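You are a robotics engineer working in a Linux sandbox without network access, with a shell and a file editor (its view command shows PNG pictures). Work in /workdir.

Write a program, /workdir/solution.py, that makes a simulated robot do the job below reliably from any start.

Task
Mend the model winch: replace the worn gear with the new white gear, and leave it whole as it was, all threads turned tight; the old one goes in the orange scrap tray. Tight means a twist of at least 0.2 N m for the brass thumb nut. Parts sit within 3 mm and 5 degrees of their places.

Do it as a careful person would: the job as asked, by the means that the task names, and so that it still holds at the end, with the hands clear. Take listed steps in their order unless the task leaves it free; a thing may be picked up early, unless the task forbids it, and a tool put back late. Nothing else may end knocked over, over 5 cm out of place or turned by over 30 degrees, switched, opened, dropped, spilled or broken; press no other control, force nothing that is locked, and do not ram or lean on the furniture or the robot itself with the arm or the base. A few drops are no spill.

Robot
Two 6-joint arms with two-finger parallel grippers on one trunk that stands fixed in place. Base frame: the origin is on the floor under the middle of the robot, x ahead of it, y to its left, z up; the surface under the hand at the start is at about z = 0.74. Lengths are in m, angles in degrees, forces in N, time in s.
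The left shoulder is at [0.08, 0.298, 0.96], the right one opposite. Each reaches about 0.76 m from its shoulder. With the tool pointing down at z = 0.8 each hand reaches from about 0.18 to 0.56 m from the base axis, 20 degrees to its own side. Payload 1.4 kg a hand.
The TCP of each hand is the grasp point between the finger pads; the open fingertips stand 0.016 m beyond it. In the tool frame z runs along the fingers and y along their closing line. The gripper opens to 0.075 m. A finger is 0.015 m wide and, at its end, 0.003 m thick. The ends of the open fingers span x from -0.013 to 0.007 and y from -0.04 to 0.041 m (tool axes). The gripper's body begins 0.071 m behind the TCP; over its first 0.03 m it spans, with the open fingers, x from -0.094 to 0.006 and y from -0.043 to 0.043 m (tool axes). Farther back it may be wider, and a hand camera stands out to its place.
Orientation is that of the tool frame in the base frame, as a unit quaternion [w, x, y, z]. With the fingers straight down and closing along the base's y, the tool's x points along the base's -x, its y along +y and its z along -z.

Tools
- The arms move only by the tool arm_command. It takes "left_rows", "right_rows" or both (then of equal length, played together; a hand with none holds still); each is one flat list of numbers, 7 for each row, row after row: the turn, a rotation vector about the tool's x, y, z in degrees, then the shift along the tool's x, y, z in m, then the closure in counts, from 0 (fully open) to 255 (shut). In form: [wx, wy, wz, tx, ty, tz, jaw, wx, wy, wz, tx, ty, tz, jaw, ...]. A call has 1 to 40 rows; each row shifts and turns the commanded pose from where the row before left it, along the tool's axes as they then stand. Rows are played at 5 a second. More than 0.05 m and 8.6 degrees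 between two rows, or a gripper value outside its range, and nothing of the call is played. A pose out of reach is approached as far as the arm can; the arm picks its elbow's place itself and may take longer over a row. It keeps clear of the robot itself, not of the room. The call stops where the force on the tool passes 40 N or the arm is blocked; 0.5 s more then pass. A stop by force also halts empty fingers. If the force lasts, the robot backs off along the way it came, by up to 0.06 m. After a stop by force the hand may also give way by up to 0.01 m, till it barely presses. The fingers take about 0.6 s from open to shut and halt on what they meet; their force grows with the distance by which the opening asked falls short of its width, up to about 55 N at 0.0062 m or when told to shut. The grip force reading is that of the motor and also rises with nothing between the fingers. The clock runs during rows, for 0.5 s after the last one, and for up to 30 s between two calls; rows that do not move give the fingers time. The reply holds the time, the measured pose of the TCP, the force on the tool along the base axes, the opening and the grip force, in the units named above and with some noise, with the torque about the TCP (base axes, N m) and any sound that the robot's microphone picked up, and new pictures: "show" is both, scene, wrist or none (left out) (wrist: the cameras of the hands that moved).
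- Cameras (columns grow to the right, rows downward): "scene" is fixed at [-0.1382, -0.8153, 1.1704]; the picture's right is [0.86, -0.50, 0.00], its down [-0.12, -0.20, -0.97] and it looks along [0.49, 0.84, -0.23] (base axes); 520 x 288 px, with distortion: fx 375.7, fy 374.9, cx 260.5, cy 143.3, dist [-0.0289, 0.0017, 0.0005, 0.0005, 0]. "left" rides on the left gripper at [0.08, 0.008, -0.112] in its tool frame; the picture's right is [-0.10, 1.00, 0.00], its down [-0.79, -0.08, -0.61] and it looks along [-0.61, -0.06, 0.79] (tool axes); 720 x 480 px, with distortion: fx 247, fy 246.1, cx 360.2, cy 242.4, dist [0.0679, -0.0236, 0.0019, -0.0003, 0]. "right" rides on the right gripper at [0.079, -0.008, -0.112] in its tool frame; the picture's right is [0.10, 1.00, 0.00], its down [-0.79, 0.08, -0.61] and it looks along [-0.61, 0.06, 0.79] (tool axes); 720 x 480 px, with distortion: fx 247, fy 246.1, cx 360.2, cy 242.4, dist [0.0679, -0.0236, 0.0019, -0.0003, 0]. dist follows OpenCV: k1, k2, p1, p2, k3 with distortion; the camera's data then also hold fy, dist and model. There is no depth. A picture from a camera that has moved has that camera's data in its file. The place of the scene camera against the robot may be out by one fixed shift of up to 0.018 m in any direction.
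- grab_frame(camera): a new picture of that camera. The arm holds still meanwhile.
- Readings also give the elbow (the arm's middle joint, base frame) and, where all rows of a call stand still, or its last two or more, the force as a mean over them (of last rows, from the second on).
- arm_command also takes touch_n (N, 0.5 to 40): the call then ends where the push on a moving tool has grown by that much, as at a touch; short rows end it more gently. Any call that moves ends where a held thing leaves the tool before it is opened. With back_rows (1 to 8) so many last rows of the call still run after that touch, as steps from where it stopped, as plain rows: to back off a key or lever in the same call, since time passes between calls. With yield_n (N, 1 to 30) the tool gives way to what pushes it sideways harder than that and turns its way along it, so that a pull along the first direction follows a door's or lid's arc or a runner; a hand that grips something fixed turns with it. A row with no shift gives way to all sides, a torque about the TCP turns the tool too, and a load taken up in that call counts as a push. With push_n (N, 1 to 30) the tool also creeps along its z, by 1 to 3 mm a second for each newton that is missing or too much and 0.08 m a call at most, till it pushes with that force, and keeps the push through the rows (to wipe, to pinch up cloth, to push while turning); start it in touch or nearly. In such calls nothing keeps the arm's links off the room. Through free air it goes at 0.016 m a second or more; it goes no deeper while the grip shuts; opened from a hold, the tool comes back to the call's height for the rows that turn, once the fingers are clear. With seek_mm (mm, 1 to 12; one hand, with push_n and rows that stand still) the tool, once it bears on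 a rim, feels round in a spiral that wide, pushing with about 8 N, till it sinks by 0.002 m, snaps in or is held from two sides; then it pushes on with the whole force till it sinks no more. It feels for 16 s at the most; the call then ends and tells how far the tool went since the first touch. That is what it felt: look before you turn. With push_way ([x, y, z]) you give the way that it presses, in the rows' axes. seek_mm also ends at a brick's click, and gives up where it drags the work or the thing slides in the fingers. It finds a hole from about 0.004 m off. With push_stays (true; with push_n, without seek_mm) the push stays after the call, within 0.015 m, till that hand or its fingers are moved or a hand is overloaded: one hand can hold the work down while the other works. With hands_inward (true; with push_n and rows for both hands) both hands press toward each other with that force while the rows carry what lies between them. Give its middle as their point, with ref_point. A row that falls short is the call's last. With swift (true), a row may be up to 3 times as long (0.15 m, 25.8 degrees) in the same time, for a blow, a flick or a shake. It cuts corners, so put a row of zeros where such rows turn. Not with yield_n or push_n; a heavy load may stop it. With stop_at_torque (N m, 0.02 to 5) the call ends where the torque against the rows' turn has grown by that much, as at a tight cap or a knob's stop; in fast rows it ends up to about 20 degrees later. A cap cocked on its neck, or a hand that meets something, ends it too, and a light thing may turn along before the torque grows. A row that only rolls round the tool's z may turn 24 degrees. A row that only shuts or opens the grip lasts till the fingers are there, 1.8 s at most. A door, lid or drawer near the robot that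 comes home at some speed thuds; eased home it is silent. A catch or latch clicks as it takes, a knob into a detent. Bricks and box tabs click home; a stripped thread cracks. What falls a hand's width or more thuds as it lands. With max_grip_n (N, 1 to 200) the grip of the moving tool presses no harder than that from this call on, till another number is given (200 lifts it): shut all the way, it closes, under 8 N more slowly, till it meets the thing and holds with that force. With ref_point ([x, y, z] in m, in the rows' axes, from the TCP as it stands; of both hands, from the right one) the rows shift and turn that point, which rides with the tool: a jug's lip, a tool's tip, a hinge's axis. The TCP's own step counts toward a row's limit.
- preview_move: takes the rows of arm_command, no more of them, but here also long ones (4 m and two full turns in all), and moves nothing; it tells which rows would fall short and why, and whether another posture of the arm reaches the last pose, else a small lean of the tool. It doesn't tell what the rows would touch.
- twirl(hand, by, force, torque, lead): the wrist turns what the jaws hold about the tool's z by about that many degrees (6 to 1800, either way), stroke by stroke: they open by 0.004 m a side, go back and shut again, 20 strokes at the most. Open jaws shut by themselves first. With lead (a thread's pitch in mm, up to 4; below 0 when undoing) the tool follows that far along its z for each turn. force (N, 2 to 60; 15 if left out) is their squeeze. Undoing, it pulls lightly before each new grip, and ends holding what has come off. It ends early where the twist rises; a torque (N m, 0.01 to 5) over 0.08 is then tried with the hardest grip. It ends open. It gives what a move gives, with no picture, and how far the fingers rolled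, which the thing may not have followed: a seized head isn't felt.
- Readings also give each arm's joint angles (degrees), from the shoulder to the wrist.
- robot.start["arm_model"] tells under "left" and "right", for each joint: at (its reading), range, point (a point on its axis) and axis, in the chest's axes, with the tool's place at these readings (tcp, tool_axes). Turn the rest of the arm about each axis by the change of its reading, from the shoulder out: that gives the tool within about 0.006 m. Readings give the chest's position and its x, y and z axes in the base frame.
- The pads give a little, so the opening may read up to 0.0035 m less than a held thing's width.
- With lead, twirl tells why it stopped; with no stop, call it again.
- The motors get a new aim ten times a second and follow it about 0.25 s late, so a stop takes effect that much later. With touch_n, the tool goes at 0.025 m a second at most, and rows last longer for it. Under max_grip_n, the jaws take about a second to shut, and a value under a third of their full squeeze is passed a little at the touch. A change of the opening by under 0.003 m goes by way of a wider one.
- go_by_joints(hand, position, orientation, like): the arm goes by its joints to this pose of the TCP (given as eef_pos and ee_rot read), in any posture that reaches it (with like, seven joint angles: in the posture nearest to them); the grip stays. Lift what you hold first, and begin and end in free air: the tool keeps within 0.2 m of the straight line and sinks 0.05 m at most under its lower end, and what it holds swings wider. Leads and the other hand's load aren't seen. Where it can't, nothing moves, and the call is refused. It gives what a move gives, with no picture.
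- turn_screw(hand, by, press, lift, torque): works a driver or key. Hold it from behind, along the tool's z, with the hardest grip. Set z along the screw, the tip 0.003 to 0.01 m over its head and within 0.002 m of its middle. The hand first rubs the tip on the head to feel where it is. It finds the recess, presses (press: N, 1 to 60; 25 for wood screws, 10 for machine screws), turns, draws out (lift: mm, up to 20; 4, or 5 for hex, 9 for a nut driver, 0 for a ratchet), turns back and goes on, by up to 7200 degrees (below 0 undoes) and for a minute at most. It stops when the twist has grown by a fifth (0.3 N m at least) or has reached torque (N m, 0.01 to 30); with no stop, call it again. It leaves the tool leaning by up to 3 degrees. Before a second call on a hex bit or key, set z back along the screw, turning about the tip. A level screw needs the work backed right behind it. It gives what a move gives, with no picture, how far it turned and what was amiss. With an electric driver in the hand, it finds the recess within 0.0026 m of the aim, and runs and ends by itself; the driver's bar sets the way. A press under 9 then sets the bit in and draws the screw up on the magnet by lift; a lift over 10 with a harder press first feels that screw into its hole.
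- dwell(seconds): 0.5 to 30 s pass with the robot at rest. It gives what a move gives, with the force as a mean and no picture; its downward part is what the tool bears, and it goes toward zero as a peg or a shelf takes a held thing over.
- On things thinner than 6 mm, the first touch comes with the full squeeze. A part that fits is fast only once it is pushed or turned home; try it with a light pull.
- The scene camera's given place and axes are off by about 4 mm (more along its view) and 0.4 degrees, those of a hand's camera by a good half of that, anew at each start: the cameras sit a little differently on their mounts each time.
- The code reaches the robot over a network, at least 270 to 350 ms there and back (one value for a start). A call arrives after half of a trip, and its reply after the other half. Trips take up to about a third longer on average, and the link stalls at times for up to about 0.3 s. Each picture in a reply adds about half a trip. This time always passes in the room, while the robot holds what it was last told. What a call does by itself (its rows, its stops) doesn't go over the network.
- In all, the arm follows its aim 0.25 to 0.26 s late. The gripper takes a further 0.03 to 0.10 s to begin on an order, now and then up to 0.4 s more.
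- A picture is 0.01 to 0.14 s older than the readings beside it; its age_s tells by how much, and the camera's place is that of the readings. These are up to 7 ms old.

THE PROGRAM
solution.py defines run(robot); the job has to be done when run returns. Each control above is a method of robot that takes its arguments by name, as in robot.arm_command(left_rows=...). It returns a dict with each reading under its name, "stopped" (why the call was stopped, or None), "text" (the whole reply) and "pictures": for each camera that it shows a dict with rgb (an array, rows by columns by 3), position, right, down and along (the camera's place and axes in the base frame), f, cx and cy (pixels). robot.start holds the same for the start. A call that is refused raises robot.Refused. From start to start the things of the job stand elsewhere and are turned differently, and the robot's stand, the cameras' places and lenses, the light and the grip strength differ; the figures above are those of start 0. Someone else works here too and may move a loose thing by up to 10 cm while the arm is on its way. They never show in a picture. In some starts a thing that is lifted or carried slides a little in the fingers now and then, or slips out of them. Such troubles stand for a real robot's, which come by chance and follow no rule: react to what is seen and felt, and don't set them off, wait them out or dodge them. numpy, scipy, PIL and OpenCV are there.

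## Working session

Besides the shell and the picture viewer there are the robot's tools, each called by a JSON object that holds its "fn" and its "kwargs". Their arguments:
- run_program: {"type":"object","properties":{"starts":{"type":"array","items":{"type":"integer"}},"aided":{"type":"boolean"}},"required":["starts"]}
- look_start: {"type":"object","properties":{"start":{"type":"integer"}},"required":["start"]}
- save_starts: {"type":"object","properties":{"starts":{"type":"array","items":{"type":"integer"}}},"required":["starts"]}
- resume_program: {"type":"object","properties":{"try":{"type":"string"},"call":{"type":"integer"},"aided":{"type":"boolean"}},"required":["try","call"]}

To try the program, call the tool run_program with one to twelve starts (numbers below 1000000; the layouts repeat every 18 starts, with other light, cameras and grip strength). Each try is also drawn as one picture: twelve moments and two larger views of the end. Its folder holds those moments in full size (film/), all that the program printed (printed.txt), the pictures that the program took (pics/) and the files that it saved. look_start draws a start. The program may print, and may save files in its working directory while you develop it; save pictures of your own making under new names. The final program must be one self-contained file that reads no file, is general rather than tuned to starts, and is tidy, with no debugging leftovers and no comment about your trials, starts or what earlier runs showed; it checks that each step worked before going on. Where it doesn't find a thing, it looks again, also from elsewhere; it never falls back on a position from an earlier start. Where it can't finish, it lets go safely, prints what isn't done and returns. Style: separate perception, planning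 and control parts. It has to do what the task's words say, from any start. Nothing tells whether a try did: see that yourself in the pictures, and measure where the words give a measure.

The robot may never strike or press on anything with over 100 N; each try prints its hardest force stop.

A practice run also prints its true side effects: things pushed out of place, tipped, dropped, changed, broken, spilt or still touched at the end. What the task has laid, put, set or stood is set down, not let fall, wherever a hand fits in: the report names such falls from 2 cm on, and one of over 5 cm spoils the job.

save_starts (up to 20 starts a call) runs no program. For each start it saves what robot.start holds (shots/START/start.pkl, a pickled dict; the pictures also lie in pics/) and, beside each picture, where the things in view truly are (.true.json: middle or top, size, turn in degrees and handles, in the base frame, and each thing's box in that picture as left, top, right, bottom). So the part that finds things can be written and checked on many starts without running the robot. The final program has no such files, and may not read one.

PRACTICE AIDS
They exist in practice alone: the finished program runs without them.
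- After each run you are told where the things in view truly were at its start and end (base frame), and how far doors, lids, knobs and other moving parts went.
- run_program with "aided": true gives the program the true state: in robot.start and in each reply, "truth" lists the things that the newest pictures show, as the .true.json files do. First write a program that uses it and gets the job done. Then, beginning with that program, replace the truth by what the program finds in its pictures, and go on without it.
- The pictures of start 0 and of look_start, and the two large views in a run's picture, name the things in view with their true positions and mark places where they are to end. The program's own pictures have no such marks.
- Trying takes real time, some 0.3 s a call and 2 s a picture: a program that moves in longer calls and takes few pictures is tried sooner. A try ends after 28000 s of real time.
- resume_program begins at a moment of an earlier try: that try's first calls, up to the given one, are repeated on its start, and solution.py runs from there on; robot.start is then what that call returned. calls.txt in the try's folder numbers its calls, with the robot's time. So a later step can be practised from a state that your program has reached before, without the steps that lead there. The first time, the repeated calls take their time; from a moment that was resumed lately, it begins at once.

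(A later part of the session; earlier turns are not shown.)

```bash
cd /workdir && ls && cat /tmp/rp.py && cat /tmp/t148.py && cmp solution.py old/solution_036.py && echo same
```

```text
an1.py
an2.py
an3.py
an4.py
an5.py
an6.py
an7.py
an8.py
an9.py
ba0.py
ba1.py
crop.py
fing.py
g0.pkl
g1.pkl
init.pkl
lib0.py
mk.sh
mont.py
o1.txt
o2.txt
old
ov.py
pics
pics.py
plot.py
poses002.pkl
poses004_start11.pkl
poses004_start8.pkl
runs
shots
solution.py
src
start0
t1.py
t_col.py
t_held.py
t_init.py
t_parts.py
t_plan.py
t_plan2.py
tr1.py
v
vis0.py
vis1.py
import sys,pickle,json,glob,numpy as np
exec(''.join(open(f).read() for f in sorted(glob.glob('/workdir/src/[a-g]_*.py'))))
np.set_printoptions(precision=1,suppress=True,linewidth=200)
class R:
    class Refused(Exception): pass
def setup(start):
    r=R(); r.start=pickle.load(open('/workdir/shots/%d/start.pkl'%start,'rb'))
    w=Worker(r); w.get_bearings(); return w
def load(w,folder,n,hand,gap):
    arm=w.arms[HANDS.index(hand)];p0=Picture(arm.robot.start,hand);nom=inverse(p0.read_camera)@p0.read_tool
    f='/workdir/runs/%s/pics/%03d_%s'%(folder,n,hand);d=json.load(open(f+'.json'));d['rgb']=cv2.imread(f+'.png')[...,::-1]
    cam=pose(d['position'],Rotation.from_matrix(np.array([d['right'],d['down'],d['along']]).T).as_matrix());t=cam@nom
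    x,y,z,ww=Rotation.from_matrix(t[:3,:3]).as_quat()
    arm.reply={'pictures':{hand:d},hand+'_ee_rot':[ww,x,y,z],hand+'_eef_pos':t[:3,3],hand+'_finger_gap':gap}
    return arm
def draw(p,scene,name):
    eye=p.camera[:3,3];e=Edges.join([housing_edges(eye).moved(scene.housing),board_edges(eye)]);e=e.only(in_sight(e.point,eye,scene.standing()))
    pts,px,nm=e.seen(p,inverse(p.camera));sh=p.shows(px);off,st=p.find_edges(px,nm,e,2)
    im=cv2.resize(np.clip(p.rgb,0,255).astype(np.uint8)[...,::-1],None,fx=2,fy=2)
    for q,o,t,l,v in zip(px,off,st,e.least,sh):
        if v: cv2.circle(im,tuple((2*q+.5).astype(int).tolist()),2,(0,255,0) if t>l and abs(o)<.9 else (0,0,255),-1)
    cv2.imwrite(name,im[:800])
exec(open('/tmp/rp.py').read())
for start,seq in ((148,[('028_start148',n,.045) for n in (119,125,131)]+[('029_start148',134,.0248),('028_start148',133,.045)]),
                  (127,[('028_start127',n,.045) for n in sorted(int(f[-12:-9]) for f in glob.glob('/workdir/runs/028_start127/pics/*_left.png')) if 170<n<192]+[('030_start127',193,.0248)])):
    w=setup(start);sc=w.scene
    for folder,n,gap in seq:
        arm=load(w,folder,n,'left',gap);p=arm.picture();g=arm.tool
        best=None
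        for gg in [g]+[turned_about(g,apply(g,arm.chain.wrist),a,4) for a in (X,-X,Y,-Y)]:
            for lad in ((5,3,2,2),(14,9,5,3,2,2),(28,20,14,9,5,3,2,2)):
                c,f=locate_camera(p,gg@arm.mount,sc.housing,sc.standing(),lad)
                if f.share>.6: print('   ',lad[0],f.matched,f.expected,apply(c@inverse(arm.mount),PINCH)*1e3)
        ok=sc.locate(p,[g@arm.mount]);t=p.camera@inverse(arm.mount)
        nut=sc.nuts[0];f,m=measure_on_pin(p,nut,sc.seat(nut),[HOUSING_SOLID]+sc.standing(without=nut))
        print(start,n,ok,'map',apply(g,PINCH)*1e3,'pinch',apply(t,PINCH)*1e3,'read',apply(arm.read,PINCH)*1e3,'nut',None if f is None else f[:3,3]*1e3,m)
        if ok and gap>.03: w.learn(arm,p)
same
```

```bash
cd /workdir && wc -l src/* && cat src/f_skills.py
```

```text
  114 src/a_head.py
  324 src/b_picture.py
  107 src/c_winch.py
  345 src/c_xparts.py
  251 src/d_plan.py
   45 src/dev_log.py
    3 src/dev_short.py
   22 src/dev_slip.py
   95 src/dev_trace.py
  205 src/e_arm.py
  360 src/f_skills.py
  132 src/g_job.py
 2003 total
# ======================================================================================
# Control: looking, carrying and fitting
# ======================================================================================

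CARRY_GRIP = 30
NARROW_LEEWAY = 8 * MM
SURPRISE = 9 * MM
PARKING = {"left": (0.2, 0.4, 1.0), "right": (0.2, -0.4, 1.0)}
LOOKOUTS = ((0.30, 0.16, 0), (0.33, 0.16, -35), (0.33, 0.22, 35))
SWEEP = np.array([(65, -30, 0), (65, 110, 0), (-60, 170, 0), (-100, 0, 0), (-60, -170, 0), (65, -150, 0),
                  (-160, -90, 0), (-160, 90, 0), (0, 270, 0), (0, -270, 0)]) * MM


class Worker:
    """Works on the scene with one arm at a time."""

    def __init__(self, robot):
        self.scene = Scene()
        self.arms = [Arm(robot, hand) for hand in HANDS]
        self.views = {}

    def get_bearings(self):
        """Find the cameras' seats on the hands, then the board; from other places if need be."""
        for lookout in (None, *LOOKOUTS):
            board = None
            for arm, side in zip(self.arms, (1, -1)):
                if lookout is not None:
                    x, y, yaw = lookout
                    arm.play([pose((x, side * y, 1.0), turn(Z, side * yaw) @ POINTING_DOWN)], gap=FULL_GAP, rest=1)
                arm.mount, share = find_mount(arm.picture())
                picture = arm.picture()
                if share > 0.5 and self.scene.discover(picture, arm.read @ arm.mount):
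                    self.learn(arm, picture)
                    board = arm.read @ inverse(arm.tool)
            if board is not None:
                for arm in self.arms:
                    if arm.hand not in self.views:
                        arm.errors.learn(arm.read, inverse(board) @ arm.read)
                return
        raise Trouble("the winch is not in sight")

    def learn(self, arm, picture):
        arm.errors.learn(arm.read, picture.camera @ inverse(arm.mount))
        self.views[arm.hand] = picture

    def look(self, arm):
        """Learn from a picture where the hand and its load truly are. A surprise has to show twice."""
        part, last = arm.part, arm.tool
        if part is not None:
            part.place = last @ inverse(arm.grip)
        for _ in range(3):
            picture, expected = arm.picture(), arm.tool
            wrist = apply(expected, arm.chain.wrist)
            guesses = [expected] + [turned_about(expected, wrist, axis, 4) for axis in (X, -X, Y, -Y)]
            self.scene.locate(picture, [guess @ arm.mount for guess in guesses])
            tool = picture.camera @ inverse(arm.mount)
            if min(pose_distance(tool, expected), pose_distance(tool, last)) < SURPRISE:
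                break
            last = tool
            arm.play([], rest=2, show=True)
        if picture.located:
            self.learn(arm, picture)
        if part is not None:
            part.place = measure_held(picture, part, tool @ inverse(arm.grip), tool)
            arm.grip = inverse(part.place) @ tool
        return picture

    def find(self, part):
        """Look for a loose part: where it was, where pictures hint at it, then all over the board and beside it."""
        arms = [arm for arm in self.arms if arm.part is not None] or self.arms
        points = [(1, point) for point in SWEEP] + ([] if part.place is None else [(-1, part.place[:3, 3])])
        pictures, followed = list(self.views.values()), []
        while points and len(followed) < 20:
            leads = [lead[:3, 3] for picture in pictures for lead in self.scene.leads(picture, part)]
            points = sorted(points + [(2 * (off_board(lead) > 0), lead) for lead in leads], key=lambda entry: entry[0])
            point, pictures = points.pop(0)[1], []
            if all(np.linalg.norm(point - other) > 25 * MM for other in followed):
                followed.append(point)
                arm, tool = plan_view_of(arms, self.scene, point)
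                if arm is not None:
                    pictures = [self.travel(arm, tool, gap=FULL_GAP if arm.part is None else None)]
                    if self.scene.sight(pictures[0], part):
                        return
        raise Trouble(f"the {part.name} is not to be found")

    def cross(self, arm, target, **how):
        """Rise clear of all things and go over them to above the target."""
        start, *way = plan_way(arm, self.scene, target)
        if start[2, 3] > arm.tool[2, 3] + 2 * MM:
            arm.move(start, step=0.012)
            arm.settle(start, 2 * ROUGH, tries=2)
        if not arm.move(*way, **how):
            raise Trouble(f"the {arm.hand} arm was stopped on its way")

    def park(self, arm):
        if not arm.parked:
            self.cross(arm, arm.errors.true_for(pose(PARKING[arm.hand], POINTING_DOWN)))
            arm.parked = True

    def travel(self, arm, target, gap=None):
        """Go to above the target, with the other arm out of the way, and look."""
        for other in self.arms:
            if other is not arm:
                self.park(other)
        arm.parked = False
        self.cross(arm, target, gap=gap, rest=1, show=True)
        return self.look(arm)

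    def align(self, arm, goal, tolerance, watch=None):
        """Bring the tool to goal(), which may change with each picture. Tells whether it is seen to be near enough."""
        if arm.goal is None or pose_distance(arm.goal, goal()) > 5 * MM:
            arm.move(goal(), step=0.012)
        for _ in range(4):
            arm.settle(goal(), tolerance)
            picture = self.look(arm)
            seen = watch is not None and self.scene.measure(picture, watch)
            if arm.near(goal(), tolerance):
                break
        return (picture.located or seen) and arm.near(goal(), 2 * tolerance)

    def reach_for(self, part, places):
        """Bring open fingers round a part, so that it can go to one of the places. Gives the arm."""
        for _ in range(5):
            plan = plan_grip(self.arms, self.scene, part, places)
            if plan is None:
                part.leeway = NARROW_LEEWAY
                raise Trouble(f"the {part.name} is out of reach")
            arm, stance = plan
            expected, grip = part.place, inverse(part.place) @ stance

            def at(lift):
                return lambda: raised(holding(part, part.place, grip, stance), lift)

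            picture = self.travel(arm, stance, gap=part.opening)
            if not part.mounted and not self.scene.sight(picture, part):
                self.find(part)
            elif self.scene.review(picture, part, part.place) and apart(part.place, expected) < 6 * MM:
                hovering = self.align(arm, at(part.height - part.tip_height + 6 * MM), ROUGH, part)
                if hovering and (part.seen or part.mounted):
                    arm.move(at(2 * MM)(), step=0.008)
                    if self.align(arm, at(0), FINE, part):
                        return arm
        raise Trouble(f"the fingers do not get round the {part.name}")

    def take(self, part, places):
        """Grip a part and lift it. Gives the arm."""
        arm = self.reach_for(part, places)
        arm.play([], gap=0, max_grip_n=CARRY_GRIP)
        if not arm.grips(part):
            part.lose()
            raise Trouble(f"the fingers missed the {part.name}")
        if not self.lift(arm, part):
            raise Trouble(f"the {part.name} does not come off")
        return arm

    def lift(self, arm, part):
        """Lift the part that the fingers grip, off its pins if it is on any. Tells whether it came."""
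        arm.lean(3 * MM, rest=1, show=True)
        self.scene.measure(self.look(arm), part)
        start = arm.tool
        arm.part, arm.grip = part, inverse(part.place) @ start
        mounted, part.mounted, part.leeway = part.mounted, False, Part.leeway
        if mounted and not self.comes_off(arm):
            arm.move(start, step=0.004)
            arm.let_go().mounted = True
            return False
        top = raised(start, (part.pin_top - part.place[2, 3] if mounted else 0) + 14 * MM)
        arm.move(top, step=0.006)
        arm.settle(top, 2 * ROUGH, tries=3)
        self.look(arm)
        return True

    def comes_off(self, arm):
        """Pull the held part gently up its pins. Tells whether it follows."""
        start = arm.tool
        for lift in (12 * MM, 18 * MM):
            arm.move(raised(start, lift), step=0.004, rest=2, show=True)
            seen = self.look(arm).located
            if seen and (arm.tool - start)[2, 3] > 2.5 * MM:
                return True
            if arm.pull() > 6:
                return False
        return not seen

    def lower(self, arm, goal, wiggles):
        """Lower the held part to goal() with a light push, wiggling it if it hangs. Gives the height that it lacks."""
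        arm.move(raised(goal(), -2 * MM), step=0.004, rest=1, show=True)
        for wiggle in (0, *wiggles):
            self.look(arm)
            if (arm.tool - goal())[2, 3] < 1.2 * MM:
                break
            arm.correct(goal(), down=2 * MM, wiggle=wiggle, rest=1, show=True)
        else:
            self.look(arm)
        return (arm.tool - goal())[2, 3]

    def open_up(self, arm):
        """Ease off, open the fingers and draw them up off the part. Gives the part."""
        arm.lean(0)
        here, part = arm.tool, arm.let_go()
        arm.play([], gap=part.opening)
        arm.move(raised(here, part.height - part.tip_height + 14 * MM), step=0.008, rest=1, show=True)
        return part

    def set_down(self, arm, places, into=None):
        """Carry the held part to one of places(), which may lie in a container, and set it down there."""
        part, scene = arm.part, self.scene
        for _ in range(5):
            _, place, stance = plan_release(arm, scene, part, arm.grip, places())
            if stance is None:
                raise Trouble(f"no place for the {part.name} is in reach")

            def at(lift):
                return lambda: raised(holding(part, place, arm.grip, stance), lift)

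            if scene.review(self.travel(arm, stance), part, place):
                if into is not None and not into.seen:
                    self.find(into)
                    continue
                self.align(arm, at(24 * MM), ROUGH)
                if scene.review(self.look(arm), part, place):
                    break
        else:
            raise Trouble(f"the place for the {part.name} does not stay clear")
        if self.lower(arm, at(0), (0, 0)) > 5 * MM:
            raise Trouble(f"the {part.name} does not get down")
        self.open_up(arm)
        part.place[2, 3] = place[2, 3]
        if not scene.measure(self.look(arm), part):
            self.find(part)

    def feel_onto_pins(self, arm, at):
        """Creep down onto the pins, steered by pictures; where the part bears on them, rub it about there."""
        part = arm.part

        def clearance():
            return apply(part.place, np.outer(part.pins, Y))[:, 2].max() - part.pin_top

        def step(down, wiggle=0.0):
            arm.correct(at(part.place[2, 3])(), down=down, wiggle=wiggle, show=True)
            return self.look(arm)

        for _ in range(12):
            true = arm.near(at(part.place[2, 3])(), (0.7 * MM, np.inf, 1.2))
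            if clearance() < (3 * MM if true else 1 * MM):
                break
            step(1.6 * MM if true or clearance() > 5 * MM else 0.3 * MM)
        for down, wiggle in np.array([(2, 0), (2, 0), (2, 0), (2, 0), (0, 1.5), (0, 2.5), (0, 3.5), (0, 4.5)]) * MM:
            picture = step(down, wiggle)
            if clearance() < -2.5 * MM:
                return True
            if wiggle and self.scene.measure(picture, part, raised(part.place, -clearance())):
                arm.grip = inverse(part.place) @ arm.tool
        return False

    def thread(self, arm):
        """Lead the held part onto its pins and down to where it comes to rest."""
        part, scene = arm.part, self.scene
        rest = scene.seat(part)[2, 3]
        stance = plan_release(arm, scene, part, arm.grip, [scene.seat(part)])[2]
        if stance is None:
            raise Trouble(f"the place of the {part.name} is out of reach")

        def at(foot):
            return lambda: holding(part, scene.seat(part, foot), arm.grip, stance)

        self.travel(arm, stance)
        over_pins = at(part.pin_top + 9 * MM)
        if not any(self.align(arm, over_pins, ROUGH) and self.feel_onto_pins(arm, at) for _ in range(3)):
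            raise Trouble(f"the {part.name} does not go onto its pins")
        if self.lower(arm, at(rest), (2 * MM, 3 * MM)) > 4.5 * MM:
            raise Trouble(f"the {part.name} hangs on its pins")
        self.open_up(arm)
        part.mounted, part.place = True, scene.seat(part)
        if not scene.measure(self.look(arm), part):
            part.lose()
            self.find(part)
        if not scene.seated(part):
            raise Trouble(f"the {part.name} does not sit right")

    def free_hands(self):
        """Set down what a hand holds, at a free place or else right below it, and open the fingers."""
        for arm in self.arms:
            part = arm.part
            if part is not None and not part.lost:
                with suppress(Trouble):
                    self.set_down(arm, lambda: free_places(self.scene, part))
            if arm.part is not None:
                part.lost, foot = True, (arm.tool @ inverse(arm.grip))[2, 3]
                arm.move(raised(arm.tool, TABLE - foot), step=0.005, touch_n=8)
                self.open_up(arm)
            if arm.jaw == SHUT:
                arm.play([], gap=arm.gap + 19 * MM)


class NutTurner:
    """Turns a nut about its stud, stroke by stroke. way is 1 to undo it and -1 to do it up."""

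    def __init__(self, worker, nut, way):
        plan = plan_strokes(worker.arms, nut.place)
        if plan is None:
            raise Trouble(f"the {nut.name} is out of reach")
        self.worker, self.nut, self.way = worker, nut, way
        self.arm, self.tilt, *ends = plan
        self.first, self.last = ends[::way]
        self.yaw, self.turns = self.first, 0.0
        self.pace = 14 if self.tilt == 0 else 8
        worker.travel(self.arm, self.at(self.first), gap=nut.opening)
        worker.align(self.arm, lambda: self.at(self.first, nut.height), ROUGH, nut)

    @property
    def rise(self):
        return self.nut.place[2, 3] - NUT_SEAT

    def at(self, yaw, lift=0.0):
        return pinch_pose(self.nut.place[:3, 3] + (self.nut.tip_height + lift) * Z, yaw, self.tilt)

    @property
    def room(self):
        """How many degrees are left of this stroke."""
        return abs(self.last - self.yaw)

    def arc(self, yaw, pace):
        return np.linspace(self.yaw, yaw, int(abs(yaw - self.yaw) / pace) + 2)[1:]

    def wind_back(self):
        """Open the fingers, go back to the start of a stroke, and see how high the nut stands."""
        if self.yaw != self.first:
            self.arm.move(*(self.at(yaw, 4 * MM) for yaw in self.arc(self.first, 1.5 * self.pace)),
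                          gap=self.nut.opening, swing=25, swift=True)
        self.yaw = self.first
        if not self.worker.align(self.arm, lambda: self.at(self.first), 1.5 * FINE, self.nut):
            raise Trouble(f"the fingers do not get round the {self.nut.name}")
        seen = THREAD_TURNS - self.rise / THREAD_PITCH
        self.nut.engaged = np.clip(self.nut.engaged, seen - 3, seen + 3)

    def turn(self, grip, degrees=360, pace=None, push=0.0, rest=0):
        """Grip and turn on by so many degrees, at most to the end of the stroke. pace is in degrees a row."""
        if self.turns > 2 * THREAD_TURNS:
            raise Trouble(f"the {self.nut.name} turns without end")
        arm, start, pace = self.arm, self.yaw, pace or self.pace
        end = start + self.way * min(degrees, self.room)
        tools = [self.at(yaw, (yaw - start) / 360 * THREAD_PITCH - push) for yaw in self.arc(end, pace)]
        gap = None if arm.jaw == SHUT else 0
        done = arm.move(*tools, gap=gap, max_grip_n=grip, swing=25, swift=pace > 8, rest=rest)
        if not done or not arm.grips(self.nut):
            self.nut.lose()
            raise Trouble(f"the fingers slid off the {self.nut.name}")
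        undone = (end - start) / 360
        self.yaw, self.turns = end, self.turns + abs(undone)
        self.nut.engaged = max(self.nut.engaged - undone, 0)
        rise = np.clip(self.rise + undone * THREAD_PITCH, 0, THREAD_LENGTH)
        self.nut.place = self.worker.scene.seat(self.nut, NUT_SEAT + rise)

    def leave(self):
        """Let go, draw the fingers up, and see how high the nut stands."""
        self.arm.move(self.at(self.yaw, self.nut.height + 10 * MM), gap=self.nut.opening, step=0.008, rest=1, show=True)
        self.worker.scene.measure(self.worker.look(self.arm), self.nut)
```

```bash
cd /workdir && cat src/g_job.py src/e_arm.py
```

```text
# ======================================================================================
# The job
# ======================================================================================

ATTEMPTS = 5
LIGHT_GRIP, HARD_GRIP = 18, 60
# As read from the motors, whose friction adds up to 0.1 N m to the nut's own twist.
SNUG_TWIST, TIGHT_TWIST = 0.14, 0.34


def move_aside(worker, part):
    worker.set_down(worker.take(part, free_places(worker.scene, part)), lambda: free_places(worker.scene, part))


def lay_aside(worker, part):
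    if part.mounted:
        move_aside(worker, part)


def unscrew(worker, nut):
    """Ease the nut loose with a hard grip, then spin it until it can be lifted off. Gives the arm that holds it.

    Past the end of its thread it rises with the hand and might topple if let go, so it comes off in the same grip.
    """
    turner = NutTurner(worker, nut, 1)
    while True:
        turner.wind_back()
        if turner.turns == 0 or turner.rise < 0.8 * MM:
            turner.turn(HARD_GRIP, 45, pace=4)
        turner.turn(CARRY_GRIP, 360 * (nut.engaged + 0.2))
        if nut.engaged < 0.05 and worker.lift(turner.arm, nut):
            return turner.arm


def take_off_nut(worker, nut):
    if nut.mounted:
        worker.set_down(unscrew(worker, nut), lambda: free_places(worker.scene, nut))


def scrap(worker, gear):
    scene = worker.scene
    if gear.mounted or not scene.in_tray(gear.place):
        worker.set_down(worker.take(gear, tray_places(scene)), lambda: tray_places(scene), scene.tray)
    if not scene.in_tray(gear.place):
        raise Trouble(f"the {gear.name} missed the tray")


def check_scrap(worker, gear):
    worker.find(worker.scene.tray)
    worker.find(gear)
    scrap(worker, gear)


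def fit(worker, part):
    scene = worker.scene
    if not scene.seated(part):
        if plan_grip(worker.arms, scene, part, [scene.seat(part)], EASY_TILTS) is None:
            move_aside(worker, part)
        worker.thread(worker.take(part, [scene.seat(part)]))


def tighten(turner):
    """Turn in small steps with a hard grip until two readings in a row show enough twist. Gives the last."""
    most, twists = turner.turns + 3, [0.0, 0.0]
    turner.wind_back()
    while min(twists[-2:]) < TIGHT_TWIST:
        if turner.turns > most:
            raise Trouble(f"the {turner.nut.name} does not get tight")
        if turner.room < 1:
            turner.wind_back()
        turner.turn(HARD_GRIP, 14 if twists[-1] < SNUG_TWIST else 4, pace=7, rest=2)
        twists.append(turner.arm.twist())
    return twists[-1]


def screw_down(worker, nut):
    """Spin the nut down with a light grip until it nearly bears on the bar, then tighten it."""
    turner = NutTurner(worker, nut, -1)
    while nut.engaged < THREAD_TURNS - 0.3:
        turner.wind_back()
        turner.turn(LIGHT_GRIP, 360 * max(THREAD_TURNS - 0.2 - nut.engaged, 0), push=2 * MM)
    twist = tighten(turner)
    turner.leave()
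    if turner.rise > 2.5 * MM:
        raise Trouble(f"the {nut.name} binds before it is down")
    print(f"The {nut.name} is down and tight, at a twist of {twist:.2f} N m.")


def put_on_nut(worker, nut):
    fit(worker, nut)
    screw_down(worker, nut)


def steps_of(scene):
    return [("find the {}", Worker.find, scene.white), ("find the {}", Worker.find, scene.tray),
            *(("take off the {}", take_off_nut, nut) for nut in scene.nuts),
            ("lift off the {}", lay_aside, scene.bar), ("lift off the {}", lay_aside, scene.drum),
            ("put the {} in the tray", scrap, scene.worn),
            *(("fit the {}", fit, part) for part in (scene.white, scene.drum, scene.bar)),
            *(("screw the {} tight", put_on_nut, nut) for nut in scene.nuts),
            ("see that the {} is still in the tray", check_scrap, scene.worn)]


def see_through(worker, step, part):
    """Do a step. After a mishap free the hands, find what was lost and begin the step anew."""
    for attempts_left in reversed(range(ATTEMPTS)):
        try:
            for lost in [other for other in worker.scene.parts if other.lost]:
                worker.find(lost)
            return step(worker, part)
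        except Trouble as trouble:
            worker.free_hands()
            if not attempts_left:
                raise
            print(f"Once more, as {trouble}.")


def run(robot):
    worker = Worker(robot)
    steps = steps_of(worker.scene)
    try:
        worker.get_bearings()
        while steps:
            see_through(worker, *steps[0][1:])
            steps.pop(0)
        print("Done: the winch is whole, with the white gear in it, and the worn gear lies in the tray.")
    except Trouble as trouble:
        print(f"Stopped, as {trouble}. Not done:", "; ".join(words.format(part.name) for words, _, part in steps))
    for arm in worker.arms:
        if len(arm.errors.reads):
            with suppress(Trouble):
                worker.park(arm)
# ======================================================================================
# Control: one arm
# ======================================================================================

FULL_GAP, SHUT = 75 * MM, 255
MOST_LEAD = np.array([5, 5, 5, 12 * MM, 12 * MM, 12 * MM])
# Tolerances: sideways, in height, and in degrees.
ROUGH, FINE = np.array([(2 * MM, 2.5 * MM, 3), (1.2 * MM, 1.4 * MM, 2)])


class Trouble(Exception):
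    """A step could not be finished."""


class ErrorMap:
    """Relates a hand's readings to its true poses, by blending what pictures have shown."""

    def __init__(self, wrist):
        self.wrist = np.r_[wrist, 1]
        self.reads, self.trues = np.zeros((2, 0, 4, 4))
        self.heading = np.eye(3)

    def learn(self, read, true):
        kept = pose_distance(self.trues, true) > 25 * MM
        self.reads, self.trues = (np.concatenate([old[kept][-30:], [new]])
                                  for old, new in ((self.reads, read), (self.trues, true)))
        reads, trues = ((poses @ self.wrist)[:, :2] for poses in (self.reads, self.trues))
        moments = (reads - reads.mean(0)).T @ (trues - trues.mean(0))
        self.heading = turn(Z, yaw_of(moments + 0.005 * (read[:3, :3] @ true[:3, :3].T)[:2, :2]))

    def convert(self, given, sources, targets, heading):
        weights = (pose_distance(sources, given) + 5 * MM) ** -3
        weights[-1] *= 3
        weights /= weights.sum()
        wrists = (targets @ self.wrist)[:, :3] + ((given - sources) @ self.wrist)[:, :3] @ heading.T
        u, _, v = np.linalg.svd(np.einsum("n,nij,nkj->ik", weights, targets[:, :3, :3], sources[:, :3, :3]))
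        rotation = u @ v @ given[:3, :3]
        return pose(weights @ wrists - rotation @ self.wrist[:3], rotation)

    def doubt(self, true):
        return min(0.07 * pose_distance(self.trues, true).min(), 20 * MM)

    def reading_for(self, true):
        return self.convert(true, self.trues, self.reads, self.heading)

    def true_for(self, reading):
        return self.convert(reading, self.reads, self.trues, self.heading.T)


class Arm:
    """Moves one hand to true poses in the board frame."""

    def __init__(self, robot, hand):
        self.robot, self.hand = robot, hand
        self.reply = robot.start
        self.chain = Chain(robot.start, hand)
        self.errors = ErrorMap(self.chain.wrist)
        self.mount = None                # the camera's pose on the tool
        self.aim = self.read             # the commanded pose
        self.goal = None                 # the true pose that it is meant to give
        self.sag = np.zeros(6)           # by what the command has to lead the reading everywhere
        self.trim = np.zeros(6)          # and by what more, against friction, just here
        self.jaw = 0
        self.parked = False
        self.part, self.grip = None, None   # what it holds, and the tool's pose in that part's frame

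    @property
    def read(self):
        return read_pose(self.reply, self.hand)

    @property
    def tool(self):
        return self.errors.true_for(self.read)

    @property
    def planned(self):
        return self.tool if self.goal is None else self.goal

    @property
    def gap(self):
        return self.reply[self.hand + "_finger_gap"]

    def pull(self):
        """The force with which the tool is held down."""
        return -self.reply[self.hand + "_ft_force"][2]

    def twist(self):
        """The torque on the tool about the upright."""
        return self.reply[self.hand + "_ft_torque"][2]

    def load(self):
        return None if self.part is None else load_points(self.part, self.grip)

    def shoulder(self):
        return self.errors.true_for(pose(self.chain.points[0], self.read[:3, :3]))[:3, 3]

    def postures(self, tools):
        return self.chain.solve([self.errors.reading_for(tool) for tool in tools])

    def rows_through(self, aims, longest):
        rows, at = [], self.aim
        for aim in aims:
            for step in steps_between(at, aim, longest * 0.045, longest * 8.5):
                local = inverse(at) @ step
                rows.append([*turn_of(local[:3, :3]), *local[:3, 3], self.jaw])
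                at = step
        return rows

    def play(self, aims, gap=None, rest=0, show=False, **options):
        """Set the jaws, then lead the command through the aims. Tells whether nothing stopped it."""
        if gap is not None:
            self.jaw = float(np.clip(SHUT * (1 - gap / FULL_GAP), 0, SHUT))
        still = [[0, 0, 0, 0, 0, 0, self.jaw]]
        rows = still * (gap is not None) + self.rows_through(aims, 3 if options.get("swift") else 1) + still * rest
        stopped = short = False
        while rows and not stopped:
            flat, rows = [float(x) for row in rows[:40] for x in row], rows[40:]
            shown = {"show": "wrist"} if show and not rows else {}
            try:
                self.reply = self.robot.arm_command(**{self.hand + "_rows": flat}, **shown, **options)
            except self.robot.Refused as refusal:
                raise Trouble(f"a move of the {self.hand} arm was refused ({refusal})") from None
            stopped, short = bool(self.reply["stopped"]), short or "out of reach" in self.reply["text"]
        if stopped or short:
            self.aim, self.goal, self.trim = self.read, None, np.zeros(6)
        elif aims:
            self.aim = aims[-1]
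        if aims and self.part is not None and not self.part.lost and (stopped or not self.grips(self.part)):
            self.check_load()
        return not stopped

    def check_load(self):
        """Shut the fingers anew and feel for the held part. One that has slipped may still be caught awry."""
        part = self.part
        self.play([], gap=0, rest=2)
        if not self.grips(part):
            part.lose()
            if self.gap < 3 * MM:
                self.let_go()
            raise Trouble(f"the {part.name} slipped in the fingers")

    def grips(self, part):
        return abs(self.gap + 1 * MM - part.width) < 5 * MM

    def let_go(self):
        """Note that the hand is empty. Gives the part that it held."""
        part, self.part = self.part, None
        part.place = upright(self.tool @ inverse(self.grip))
        return part

    def move(self, *targets, step=0.03, swing=8.0, **how):
        """Go straight through the true poses."""
        aims, at = [], self.planned
        for target in targets:
            for there in steps_between(at, target, step, swing):
                self.trim = self.trim * np.exp(-pose_distance(at, there) / (40 * MM))
                aims.append(offset_by(self.errors.reading_for(there), self.sag + self.trim))
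                at = there
        self.goal = at
        return self.play(aims, **how)

    def correct(self, goal, down=None, wiggle=0.0, **how):
        """Lead the command on by most of what the hand lacks to a true pose nearby; in height by down, if given."""
        self.goal, wanted = goal, self.errors.reading_for(goal)
        step = 0.7 * offset_between(self.read, wanted)
        if down is None:
            self.sag += 0.15 * (offset_between(self.read, self.aim) - self.sag)
        else:
            step[5] = -down
        lead = np.clip(offset_between(wanted, offset_by(self.aim, step)), -MOST_LEAD, MOST_LEAD)
        self.trim = lead - self.sag
        aim = offset_by(wanted, lead)
        return self.play(wiggled(aim, wiggle, self.part) if wiggle else [aim], **how)

    def misses(self, goal):
        """How far the fingertips, or the held part's holes, are off: sideways, in height, and in degrees."""
        points = [PINCH] if self.part is None else apply(inverse(self.grip), np.outer(self.part.pins, Y))
        tool = self.tool
        miss = apply(goal, points) - apply(tool, points)
        return np.array([np.hypot(*miss[:, :2].T).max(), np.abs(miss[:, 2]).max(),
                         np.linalg.norm(offset_between(tool, goal)[:3])])

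    def near(self, goal, tolerance):
        return (self.misses(goal) < tolerance).all()

    def lean(self, depth, **how):
        """Drop all corrections and aim that far under where the tool is."""
        self.trim = np.zeros(6)
        return self.move(raised(self.tool, -depth), **how)

    def settle(self, goal, tolerance, tries=5):
        """Correct until the readings agree with a true pose nearby."""
        for _ in range(tries):
            if self.near(goal, 0.8 * tolerance) or not self.correct(goal):
                break

    def picture(self):
        if self.hand not in self.reply.get("pictures", {}):
            self.reply = {**self.reply, **self.robot.grab_frame(camera=self.hand)}
        picture = Picture(self.reply, self.hand)
        if self.mount is not None:
            cover_gripper(picture, self.mount)
        return picture
```

```bash
cd /workdir && cat src/c_xparts.py; sed -n 100,160p runs/037_start16213/calls.txt | cut -c1-260
```

```text
# ======================================================================================
# Perception: the loose parts
# ======================================================================================

BORE = 3 * MM


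class Part:
    """A loose thing. Its frame has its origin in the middle of its foot; place is that frame, if known."""

    half, radius, height = np.zeros(2), 0.0, 0.0
    hue = None
    turns = (0,)      # turns to try when its edges are sought
    round = True
    width = 0.0       # between the pads
    leeway = 19 * MM  # by how much wider the fingers open round it
    tip_height = 0.0  # of the fingertips over its foot
    holds = (0.0,)    # where it may be gripped, along its y
    pin_top = 0.0     # height of the pins that it goes onto
    pins = (0.0,)     # where these enter it, along its y
    rest = 0.0        # how far over its home it comes to rest on them
    least_share = 0.5

    def __init__(self, name, home=None):
        self.name, self.home, self.place = name, home, home
        self.mounted, self.seen, self.lost = home is not None, False, False

    @property
    def opening(self):
        return self.width + self.leeway

    def lose(self):
        """Note that it has to be looked for."""
        self.mounted, self.lost = False, True

    def solids(self):
        return [Solid((0, 0), self.half, self.radius, 0, self.height)]

    def likeness(self, hues, light):
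        return hues == list(HUES).index(self.hue)

    def outline(self):
        """Height, half size and corner radius of the face that stands out most from above."""
        return 0.7 * self.height, self.half, self.radius


class Nut(Part):
    radius, height, hue = 13 * MM, 14 * MM, "brass"
    width, tip_height, pin_top, rest = 26 * MM, 3.5 * MM, STUD_TOP, THREAD_LENGTH
    least_share = 0.45
    engaged = THREAD_TURNS  # turns of thread that hold it, as counted

    def edges(self, eye):
        top, under = (Edges.ring(Z * z, 12.5 * MM, BRASS, 0.12, 48) for z in (self.height, 4 * MM))
        near = (top.outward * (eye - top.point)).sum(1) > 0
        brim = Edges.ring(Z * self.height, 12.3 * MM, DULL, 0.1, 48, either=True)
        bore = Edges.ring(Z * self.height, 2.7 * MM, DULL, 0.1, 10)
        return Edges.join([top.only(~near), under.only(near), brim.only(near), bore])


class Gear(Part):
    radius, height, hue = 22.5 * MM, 24 * MM, "pale"
    turns = np.arange(6) * 360 / 28 / 6
    width, tip_height, pin_top = 17.4 * MM, 13 * MM, AXLE_TOP
    contrast = WHITE

    def solids(self):
        return [Solid((0, 0), 0, self.radius, 0, 10 * MM), Solid((0, 0), 0, 10 * MM, 10 * MM, self.height)]

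    def outline(self):
        return 8 * MM, self.half, self.radius

    def edges(self, eye):
        teeth = Edges.teeth(10 * MM, 19.5 * MM, 22.6 * MM, 28, self.contrast, 0.12)
        bore = Edges.ring(Z * self.height, BORE, DARK, 0.15, 10)
        return Edges.join([teeth.only(in_sight(teeth.point, eye, self.solids()[1:])), bore])


class WornGear(Gear):
    hue, contrast, least_share = "wood", (1, 0, 0, -9, 9), 0.35

    def likeness(self, hues, light):
        return super().likeness(hues, light) & (light < 0.62)


class Drum(Part):
    radius, height, hue = 25.5 * MM, 41 * MM, "red"
    turns = np.arange(6) * 360 / 32 / 6
    width, tip_height, pin_top = 47 * MM, 11 * MM, AXLE_TOP

    def solids(self):
        return [Solid((0, 0), 0, 12 * MM, 0, 12 * MM), Solid((0, 0), 0, self.radius, 12 * MM, 22 * MM),
                Solid((0, 0), 0, 12.7 * MM, 22 * MM, 38 * MM), Solid((0, 0), 0, 17 * MM, 38 * MM, self.height)]

    def outline(self):
        return 24 * MM, self.half, self.radius

    def edges(self, eye):
        wheel, cord, flange = self.solids()[1:]
        toward = unit(eye * (1, 1, 0))
        teeth = Edges.teeth(21.5 * MM, 22.4 * MM, self.radius, 32, LIT_RED, 0.08)
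        foot = Edges.ring(Z * cord.bottom, cord.radius, NOT_RED, 0.15, 40)
        flanks = [Edges.line(side * cord.radius + Z * cord.bottom, side * cord.radius + Z * cord.top,
                             side, NOT_RED, 0.15, 2 * MM)
                  for side in (turn(Z, 82) @ toward, turn(Z, -82) @ toward)]
        lower = Edges.join([teeth.only(teeth.point @ toward < 8 * MM), foot.only(foot.outward @ toward > 0.2), *flanks])
        top, brim = (Edges.ring(Z * z, flange.radius, RED, 0.12, 48) for z in (flange.top, flange.bottom))
        behind_top, behind_brim = (eye + (ring.point - eye) * (eye[2] - wheel.top) / (eye[2] - ring.point[:, 2:])
                                   for ring in (top, brim))
        return Edges.join([lower.only(in_sight(lower.point, eye, [flange])),
                           top.only(np.hypot(*behind_top[:, :2].T) > self.radius + 1 * MM),
                           brim.only((brim.outward @ toward > 0) & cord.hides(behind_brim, eye, margin=-1 * MM)),
                           Edges.ring(Z * self.height, BORE, DULL, 0.12, 14)])


class Bar(Part):
    half, height, hue = np.array([14, 74]) * MM, 8 * MM, "pale"
    turns, round = np.arange(-6, 6.1), False
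    width, tip_height, holds = 28 * MM, 1.5 * MM, (0.0, -18 * MM, 18 * MM)
    pin_top, pins = STUD_TOP, (-STUD_Y, STUD_Y)

    def edges(self, eye):
        sides = upright_outline(eye, (0, 0), self.half, 0, self.height, STEEL, 0.1, 4 * MM, 2 * MM)
        holes = [Edges.ring(np.array([0, y, self.height]), BORE, NOT_WHITE, 0.15, 12, weight=1.5)
                 for y in (-STUD_Y, -AXLE_Y, AXLE_Y, STUD_Y)]
        return Edges.join([side for side in sides if side.point[0, 2] > 0] + holes)


class Tray(Part):
    half, radius, height, hue = np.array([48, 38]) * MM, 2 * MM, 20 * MM, "orange"
    turns, round = np.arange(-8, 8.1, 2), False
    floor, least_share = 4 * MM, 0.4

    def solids(self):
        return ([Solid((s * 47.5 * MM, 0), (2.5 * MM, 40 * MM), 0, 0, self.height) for s in (-1, 1)]
                + [Solid((0, s * 37.5 * MM), (50 * MM, 2.5 * MM), 0, 0, self.height) for s in (-1, 1)])

    def edges(self, eye):
        return Edges.join(upright_outline(eye, (0, 0), self.half + self.radius, 0, self.height,
                                          ORANGE, 0.2, 5 * MM, 6 * MM))


CELL = 3 * MM
SHARP_SIGHT = 0.3
NEARBY = np.linspace(-7.5, 7.5, 21) * MM


def spot(picture, part, solids):
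    """Rough places on or beside the board where the picture shows something like the part, best first."""
    height, half, radius = part.outline()
    xs, ys = (np.arange(c - h - 0.13, c + h + 0.13, CELL) for c, h in zip(BOARD_CENTRE, BOARD_HALF))
    points = grid(xs, ys, [height]).reshape(len(xs), len(ys), 3)
    pixels = picture.pixels(points)
    hidden = np.zeros(picture.covered.shape, np.uint8)
    for solid in solids:
        cv2.fillConvexPoly(hidden, cv2.convexHull(np.round(picture.pixels(solid.corners(1 * MM))).astype(np.int32)), 1)
    at = np.clip(np.round(pixels).astype(int), 0, picture.size - 1)
    seen = picture.shows(pixels) & (hidden[at[..., 1], at[..., 0]] == 0)
    seen &= unit(picture.camera[:3, 3] - points)[..., 2] > 0.4
    logs = np.log(picture.colours(pixels) + 12)
    hues = np.linalg.norm(-np.diff(logs)[..., None, :] - np.array(list(HUES.values())), axis=-1).argmin(-1)
    wood = seen & (hues == 0)
    if wood.sum() < 50:
        return []
    like = part.likeness(hues, np.exp(logs.mean(-1) - np.median(logs.mean(-1)[wood]))) & seen
    cells = int((np.hypot(*half) + radius) / CELL) + 5
    span = CELL * np.arange(-cells, cells + 1)
    around = grid(span, span).reshape(len(span), len(span), 2)
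    scores, yaws = [], [0] if part.round else np.arange(0, 180, 6)
    for yaw in yaws:
        beyond = np.abs(around @ turn(Z, yaw)[:2, :2]) - half
        beyond = np.linalg.norm(np.maximum(beyond, 0), axis=-1) + np.minimum(beyond.max(-1), 0) - radius
        score = 0
        for sign, region in ((1, beyond < 0), (-1, (beyond > 3 * MM) & (beyond < 12 * MM))):
            kernel = (region / region.sum()).astype(np.float32)
            share, alike = (cv2.filter2D(mask.astype(np.float32), -1, kernel, borderType=cv2.BORDER_CONSTANT)
                            for mask in (seen, like))
            score = score + sign * alike / np.maximum(share, 0.7 if sign > 0 else 0.3)
        scores.append(score)
    best, found = np.max(scores, 0), []
    while best.max() > 0.45 and len(found) < 3:
        i, j = np.unravel_index(best.argmax(), best.shape)
        found.append(pose((xs[i], ys[j], 0), turn(Z, yaws[np.argmax(np.array(scores)[:, i, j])])))
        best[np.hypot(points[..., 0] - xs[i], points[..., 1] - ys[j]) < radius + half.max() + 10 * MM] = 0
    return found


def match_part(picture, part, guesses, shifts, doubt, solids):
    """The part's pose, from the best of the guesses and shifts (in its own axes), and how many edges bear it out."""
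    solids = [solid.moved(inverse(guesses[0])) for solid in solids]
    starts = [inverse(picture.camera) @ guess for guess in guesses]

    def model(eye):
        edges = part.edges(eye)
        return edges.only(in_sight(edges.point, eye, solids))

    fit = fit_edges(picture, model, search_edges(picture, model, starts, shifts), doubt, (2, 2, 2))
    least = part.least_share + (0.2 if off_board(guesses[0][:3, 3]) > 0 else 0)  # other things lie beside the board
    return picture.camera @ fit.in_camera if fit.share > least and fit.matched >= 15 else None, fit.matched


def measure_standing(picture, part, guess, solids):
    """Match a part that stands upright near the guess, at the height of the guess."""
    guesses = [upright(guess) @ pose(rotation=turn(Z, yaw)) for yaw in part.turns]
    doubt = [0.2, 0.2, 2, 2 * MM, 2 * MM, 0.15 * MM]
    return match_part(picture, part, guesses, grid(NEARBY, NEARBY, [0]), doubt, solids)


def measure_on_pin(picture, part, guess, solids):
    """Match a part that may have moved from the guess only along its own axis."""
    guesses = [guess @ pose(rotation=turn(Z, yaw)) for yaw in (part.turns if part.round else [0])]
    doubt = [0.2, 0.2, 2, 0.15 * MM, 0.15 * MM, 2 * MM]
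    return match_part(picture, part, guesses, grid([0], [0], NEARBY), doubt, solids)


def measure_held(picture, part, guess, tool):
    """The pose of a part in the fingers: the guess, unless it has plainly slid or swung about the pads."""
    def sight_line(place):
        return apply(place, 0.7 * part.height * Z) - picture.camera[:3, 3]

    found, matched = measure_on_pin(picture, part, guess, [])
    found = guess if found is None else found
    shifts = grid(NEARBY[::2], [0], NEARBY[::2]) @ tool[:3, :3].T @ guess[:3, :3]
    for swings, doubt in (([0], 0.2), (np.arange(-18, 18.1, 3), 2)):
        guesses = [turned_about(guess, apply(tool, Z * 10 * MM), tool[:3, 1], swing) @ pose(rotation=turn(Z, yaw))
                   for swing in swings for yaw in (part.turns if part.round else [0])]
        other, more = match_part(picture, part, guesses, shifts, [doubt, doubt, 2] + [1.5 * MM] * 3, [])
        if other is not None and more > 1.2 * matched + 3:
            # One picture tells little about range, so most of the former range is kept.
            line, before = sight_line(other), np.linalg.norm(sight_line(found))
            found, matched = shifted(other, 0.7 * (before * unit(line) - line)), more
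    marks = grid([0], part.pins, [0, part.height])
    return guess if np.abs(apply(found, marks) - apply(guess, marks)).max() < 0.8 * MM else found


class Scene:
    """What is known about the things on the board."""

    def __init__(self):
        self.housing = np.eye(4)
        self.nuts = [Nut(f"{end} thumb nut", pose((0, side * STUD_Y, NUT_SEAT)))
                     for end, side in (("first", 1), ("second", -1))]
        self.bar = Bar("bearing bar", pose((0, 0, BAR_SEAT)))
        self.drum = Drum("drum", pose((0, -AXLE_Y, GEAR_SEAT)))
        self.worn = WornGear("worn gear", pose((0, AXLE_Y, GEAR_SEAT)))
        self.white, self.tray = Gear("white gear"), Tray("scrap tray")
        self.white.home = self.worn.home
        self.parts = [*self.nuts, self.bar, self.drum, self.worn, self.white, self.tray]

    def seat(self, part, height=None):
        """A part's place on its pins: where it comes to rest, or with its foot at that height."""
        return raised(self.housing @ part.home, part.rest if height is None else height - part.home[2, 3])

    def seated(self, part):
        return part.mounted and (part.place - self.seat(part))[2, 3] < 3 * MM

    def standing(self, without=None):
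        """The solids of the winch's frame and of all parts whose place is known."""
        return FRAME_SOLIDS + [solid.moved(part.place) for part in self.parts
                               if part.place is not None and not part.lost and part is not without
                               for solid in part.solids()]

    def obstacles(self, without=None):
        return [HOUSING_SOLID, *CRADLE_SOLIDS, *RAIL_SOLIDS, *self.standing(without)]

    def locate(self, picture, guesses, ladders=((5, 3, 2, 2), (14, 9, 5, 3, 2, 2), (28, 20, 14, 9, 5, 3, 2, 2))):
        """Set the picture's camera from what it shows of winch and board. Tells whether that worked.

        Few edges may leave a direction free, so only the first guess may be borne out by few.
        """
        solids = self.standing()
        for guess in guesses:
            for reaches in ladders:
                camera, fit = locate_camera(picture, guess, self.housing, solids, reaches)
                if fit.share > 0.6 and fit.matched > (40 if guess is guesses[0] else 70):
                    picture.camera, picture.located = camera, True
                    self.housing = locate_housing(picture, self.housing, solids)
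                    for part in self.parts:
                        if part.mounted:
                            part.place = self.seat(part, part.place[2, 3])
                    return True
        picture.camera = guesses[0]
        return False

    def discover(self, picture, camera_in_base):
        """As locate, but with no more to go by than the camera's rough pose in the base frame."""
        found = [locate_camera(picture, inverse(board) @ camera_in_base, self.housing, self.standing(),
                               (30, 24, 16, 10, 6, 3, 2, 2)) for board in board_guesses(picture, camera_in_base)]
        camera, fit = max(found, key=lambda f: f[1].matched)
        return fit.matched > 70 and self.locate(picture, [camera], [(3, 2, 2)])

    def in_tray(self, place):
        return (self.tray.place is not None
                and (np.abs((inverse(self.tray.place) @ place)[:2, 3]) < self.tray.half).all())

    def floor_at(self, part, place):
        """The height at which a loose part rests: in the tray, on the table, on the rails or on the board."""
        if part is not self.tray and self.in_tray(place):
            return self.tray.place[2, 3] + self.tray.floor
        if off_board(place[:3, 3]) > 0:
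            return TABLE
        shape = part.solids()[0].moved(place)
        spines = [grid(RAIL_X + np.linspace(-18, 18, 7) * MM, [side * RAIL_Y], [place[2, 3] + MM]) for side in (-1, 1)]
        return RAIL_TOP * np.mean([part is self.bar and shape.distance(spine).min() <= 0 for spine in spines])

    def leads(self, picture, part):
        """Rough places where the picture may show a loose part."""
        leads = []
        for lead in spot(picture, part, [HOUSING_SOLID] + self.standing(without=part)):
            ray = (lead - picture.camera)[:3, 3] + part.outline()[0] * Z
            leads.append(shifted(lead, ray * self.floor_at(part, lead) / ray[2]))
        return leads

    def measure(self, picture, part, guess=None):
        """Set a part's place if the picture shows it, close by, near the guess or its last place. Tells whether so."""
        guess, found = part.place if guess is None else guess, None
        if guess is not None and apart(picture.camera, guess) < SHARP_SIGHT:
            solids = [HOUSING_SOLID] + self.standing(without=part)
            found, _ = (measure_on_pin if part.mounted else measure_standing)(picture, part, guess, solids)
        part.seen = found is not None
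        if part.seen:
            part.place = (self.seat(part, max(found[2, 3], part.home[2, 3])) if part.mounted
                          else raised(upright(found), (guess - found)[2, 3]))
            part.lost = False
        return part.seen

    def sight(self, picture, part, within=np.inf):
        """As measure, but also farther from its last place; a lost part may also have dropped onto its pins."""
        if part.lost and part.home is not None:
            part.place = raised(part.place, self.floor_at(part, part.place) - part.place[2, 3])
            part.mounted = True
            part.mounted = self.measure(picture, part, self.seat(part))
        return self.measure(picture, part) or any(
            self.measure(picture, part, lead) for lead in self.leads(picture, part)
            if part.place is None or apart(lead, part.place) < within)

    def review(self, picture, part, place):
        """Bring the other loose parts round a place up to date. Tells whether all that show lie where they were."""
        near = [(other, other.place) for other in self.parts if not (other is part or other.mounted or other.lost)
                and apart(other.place, place) < 0.2]
        for other, _ in near:
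            self.sight(picture, other, within=0.13)
        return all(apart(other.place, before) < 8 * MM for other, before in near)


100 230.7 s arm_command
101 234.2 s arm_command
102 235.2 s arm_command
103 235.6 s grab_frame
104 241.2 s arm_command
105 244.7 s arm_command
106 245.7 s arm_command
107 246.8 s arm_command
108 247.1 s grab_frame
109 252.5 s arm_command
110 256.0 s arm_command
111 257.0 s arm_command
112 257.4 s grab_frame
113 262.8 s arm_command
114 266.4 s arm_command
115 267.4 s arm_command
116 268.4 s arm_command
117 268.8 s grab_frame
118 274.3 s arm_command
119 277.8 s arm_command
120 278.8 s arm_command
121 279.9 s arm_command
122 280.2 s grab_frame
123 286.0 s arm_command
124 289.4 s arm_command
125 290.5 s arm_command
126 291.5 s arm_command
127 292.6 s arm_command
128 292.9 s grab_frame
129 297.5 s arm_command
130 298.7 s arm_command
131 301.0 s arm_command
132 302.2 s arm_command
133 303.6 s arm_command
134 305.1 s arm_command
135 306.3 s arm_command
136 307.5 s arm_command
137 310.6 s arm_command
138 316.5 s arm_command
139 317.7 s arm_command
140 318.0 s grab_frame
141 319.5 s arm_command
142 320.6 s arm_command
143 320.9 s grab_frame
144 322.1 s arm_command
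145 323.2 s arm_command
146 323.5 s grab_frame
147 324.8 s arm_command
148 325.1 s grab_frame
149 329.0 s arm_command
150 331.7 s arm_command
151 332.9 s arm_command
152 334.4 s arm_command
153 336.2 s arm_command
154 342.1 s arm_command
155 343.4 s arm_command
156 343.7 s grab_frame
157 345.2 s arm_command
158 346.2 s arm_command
159 346.5 s grab_frame
160 350.4 s arm_command
```

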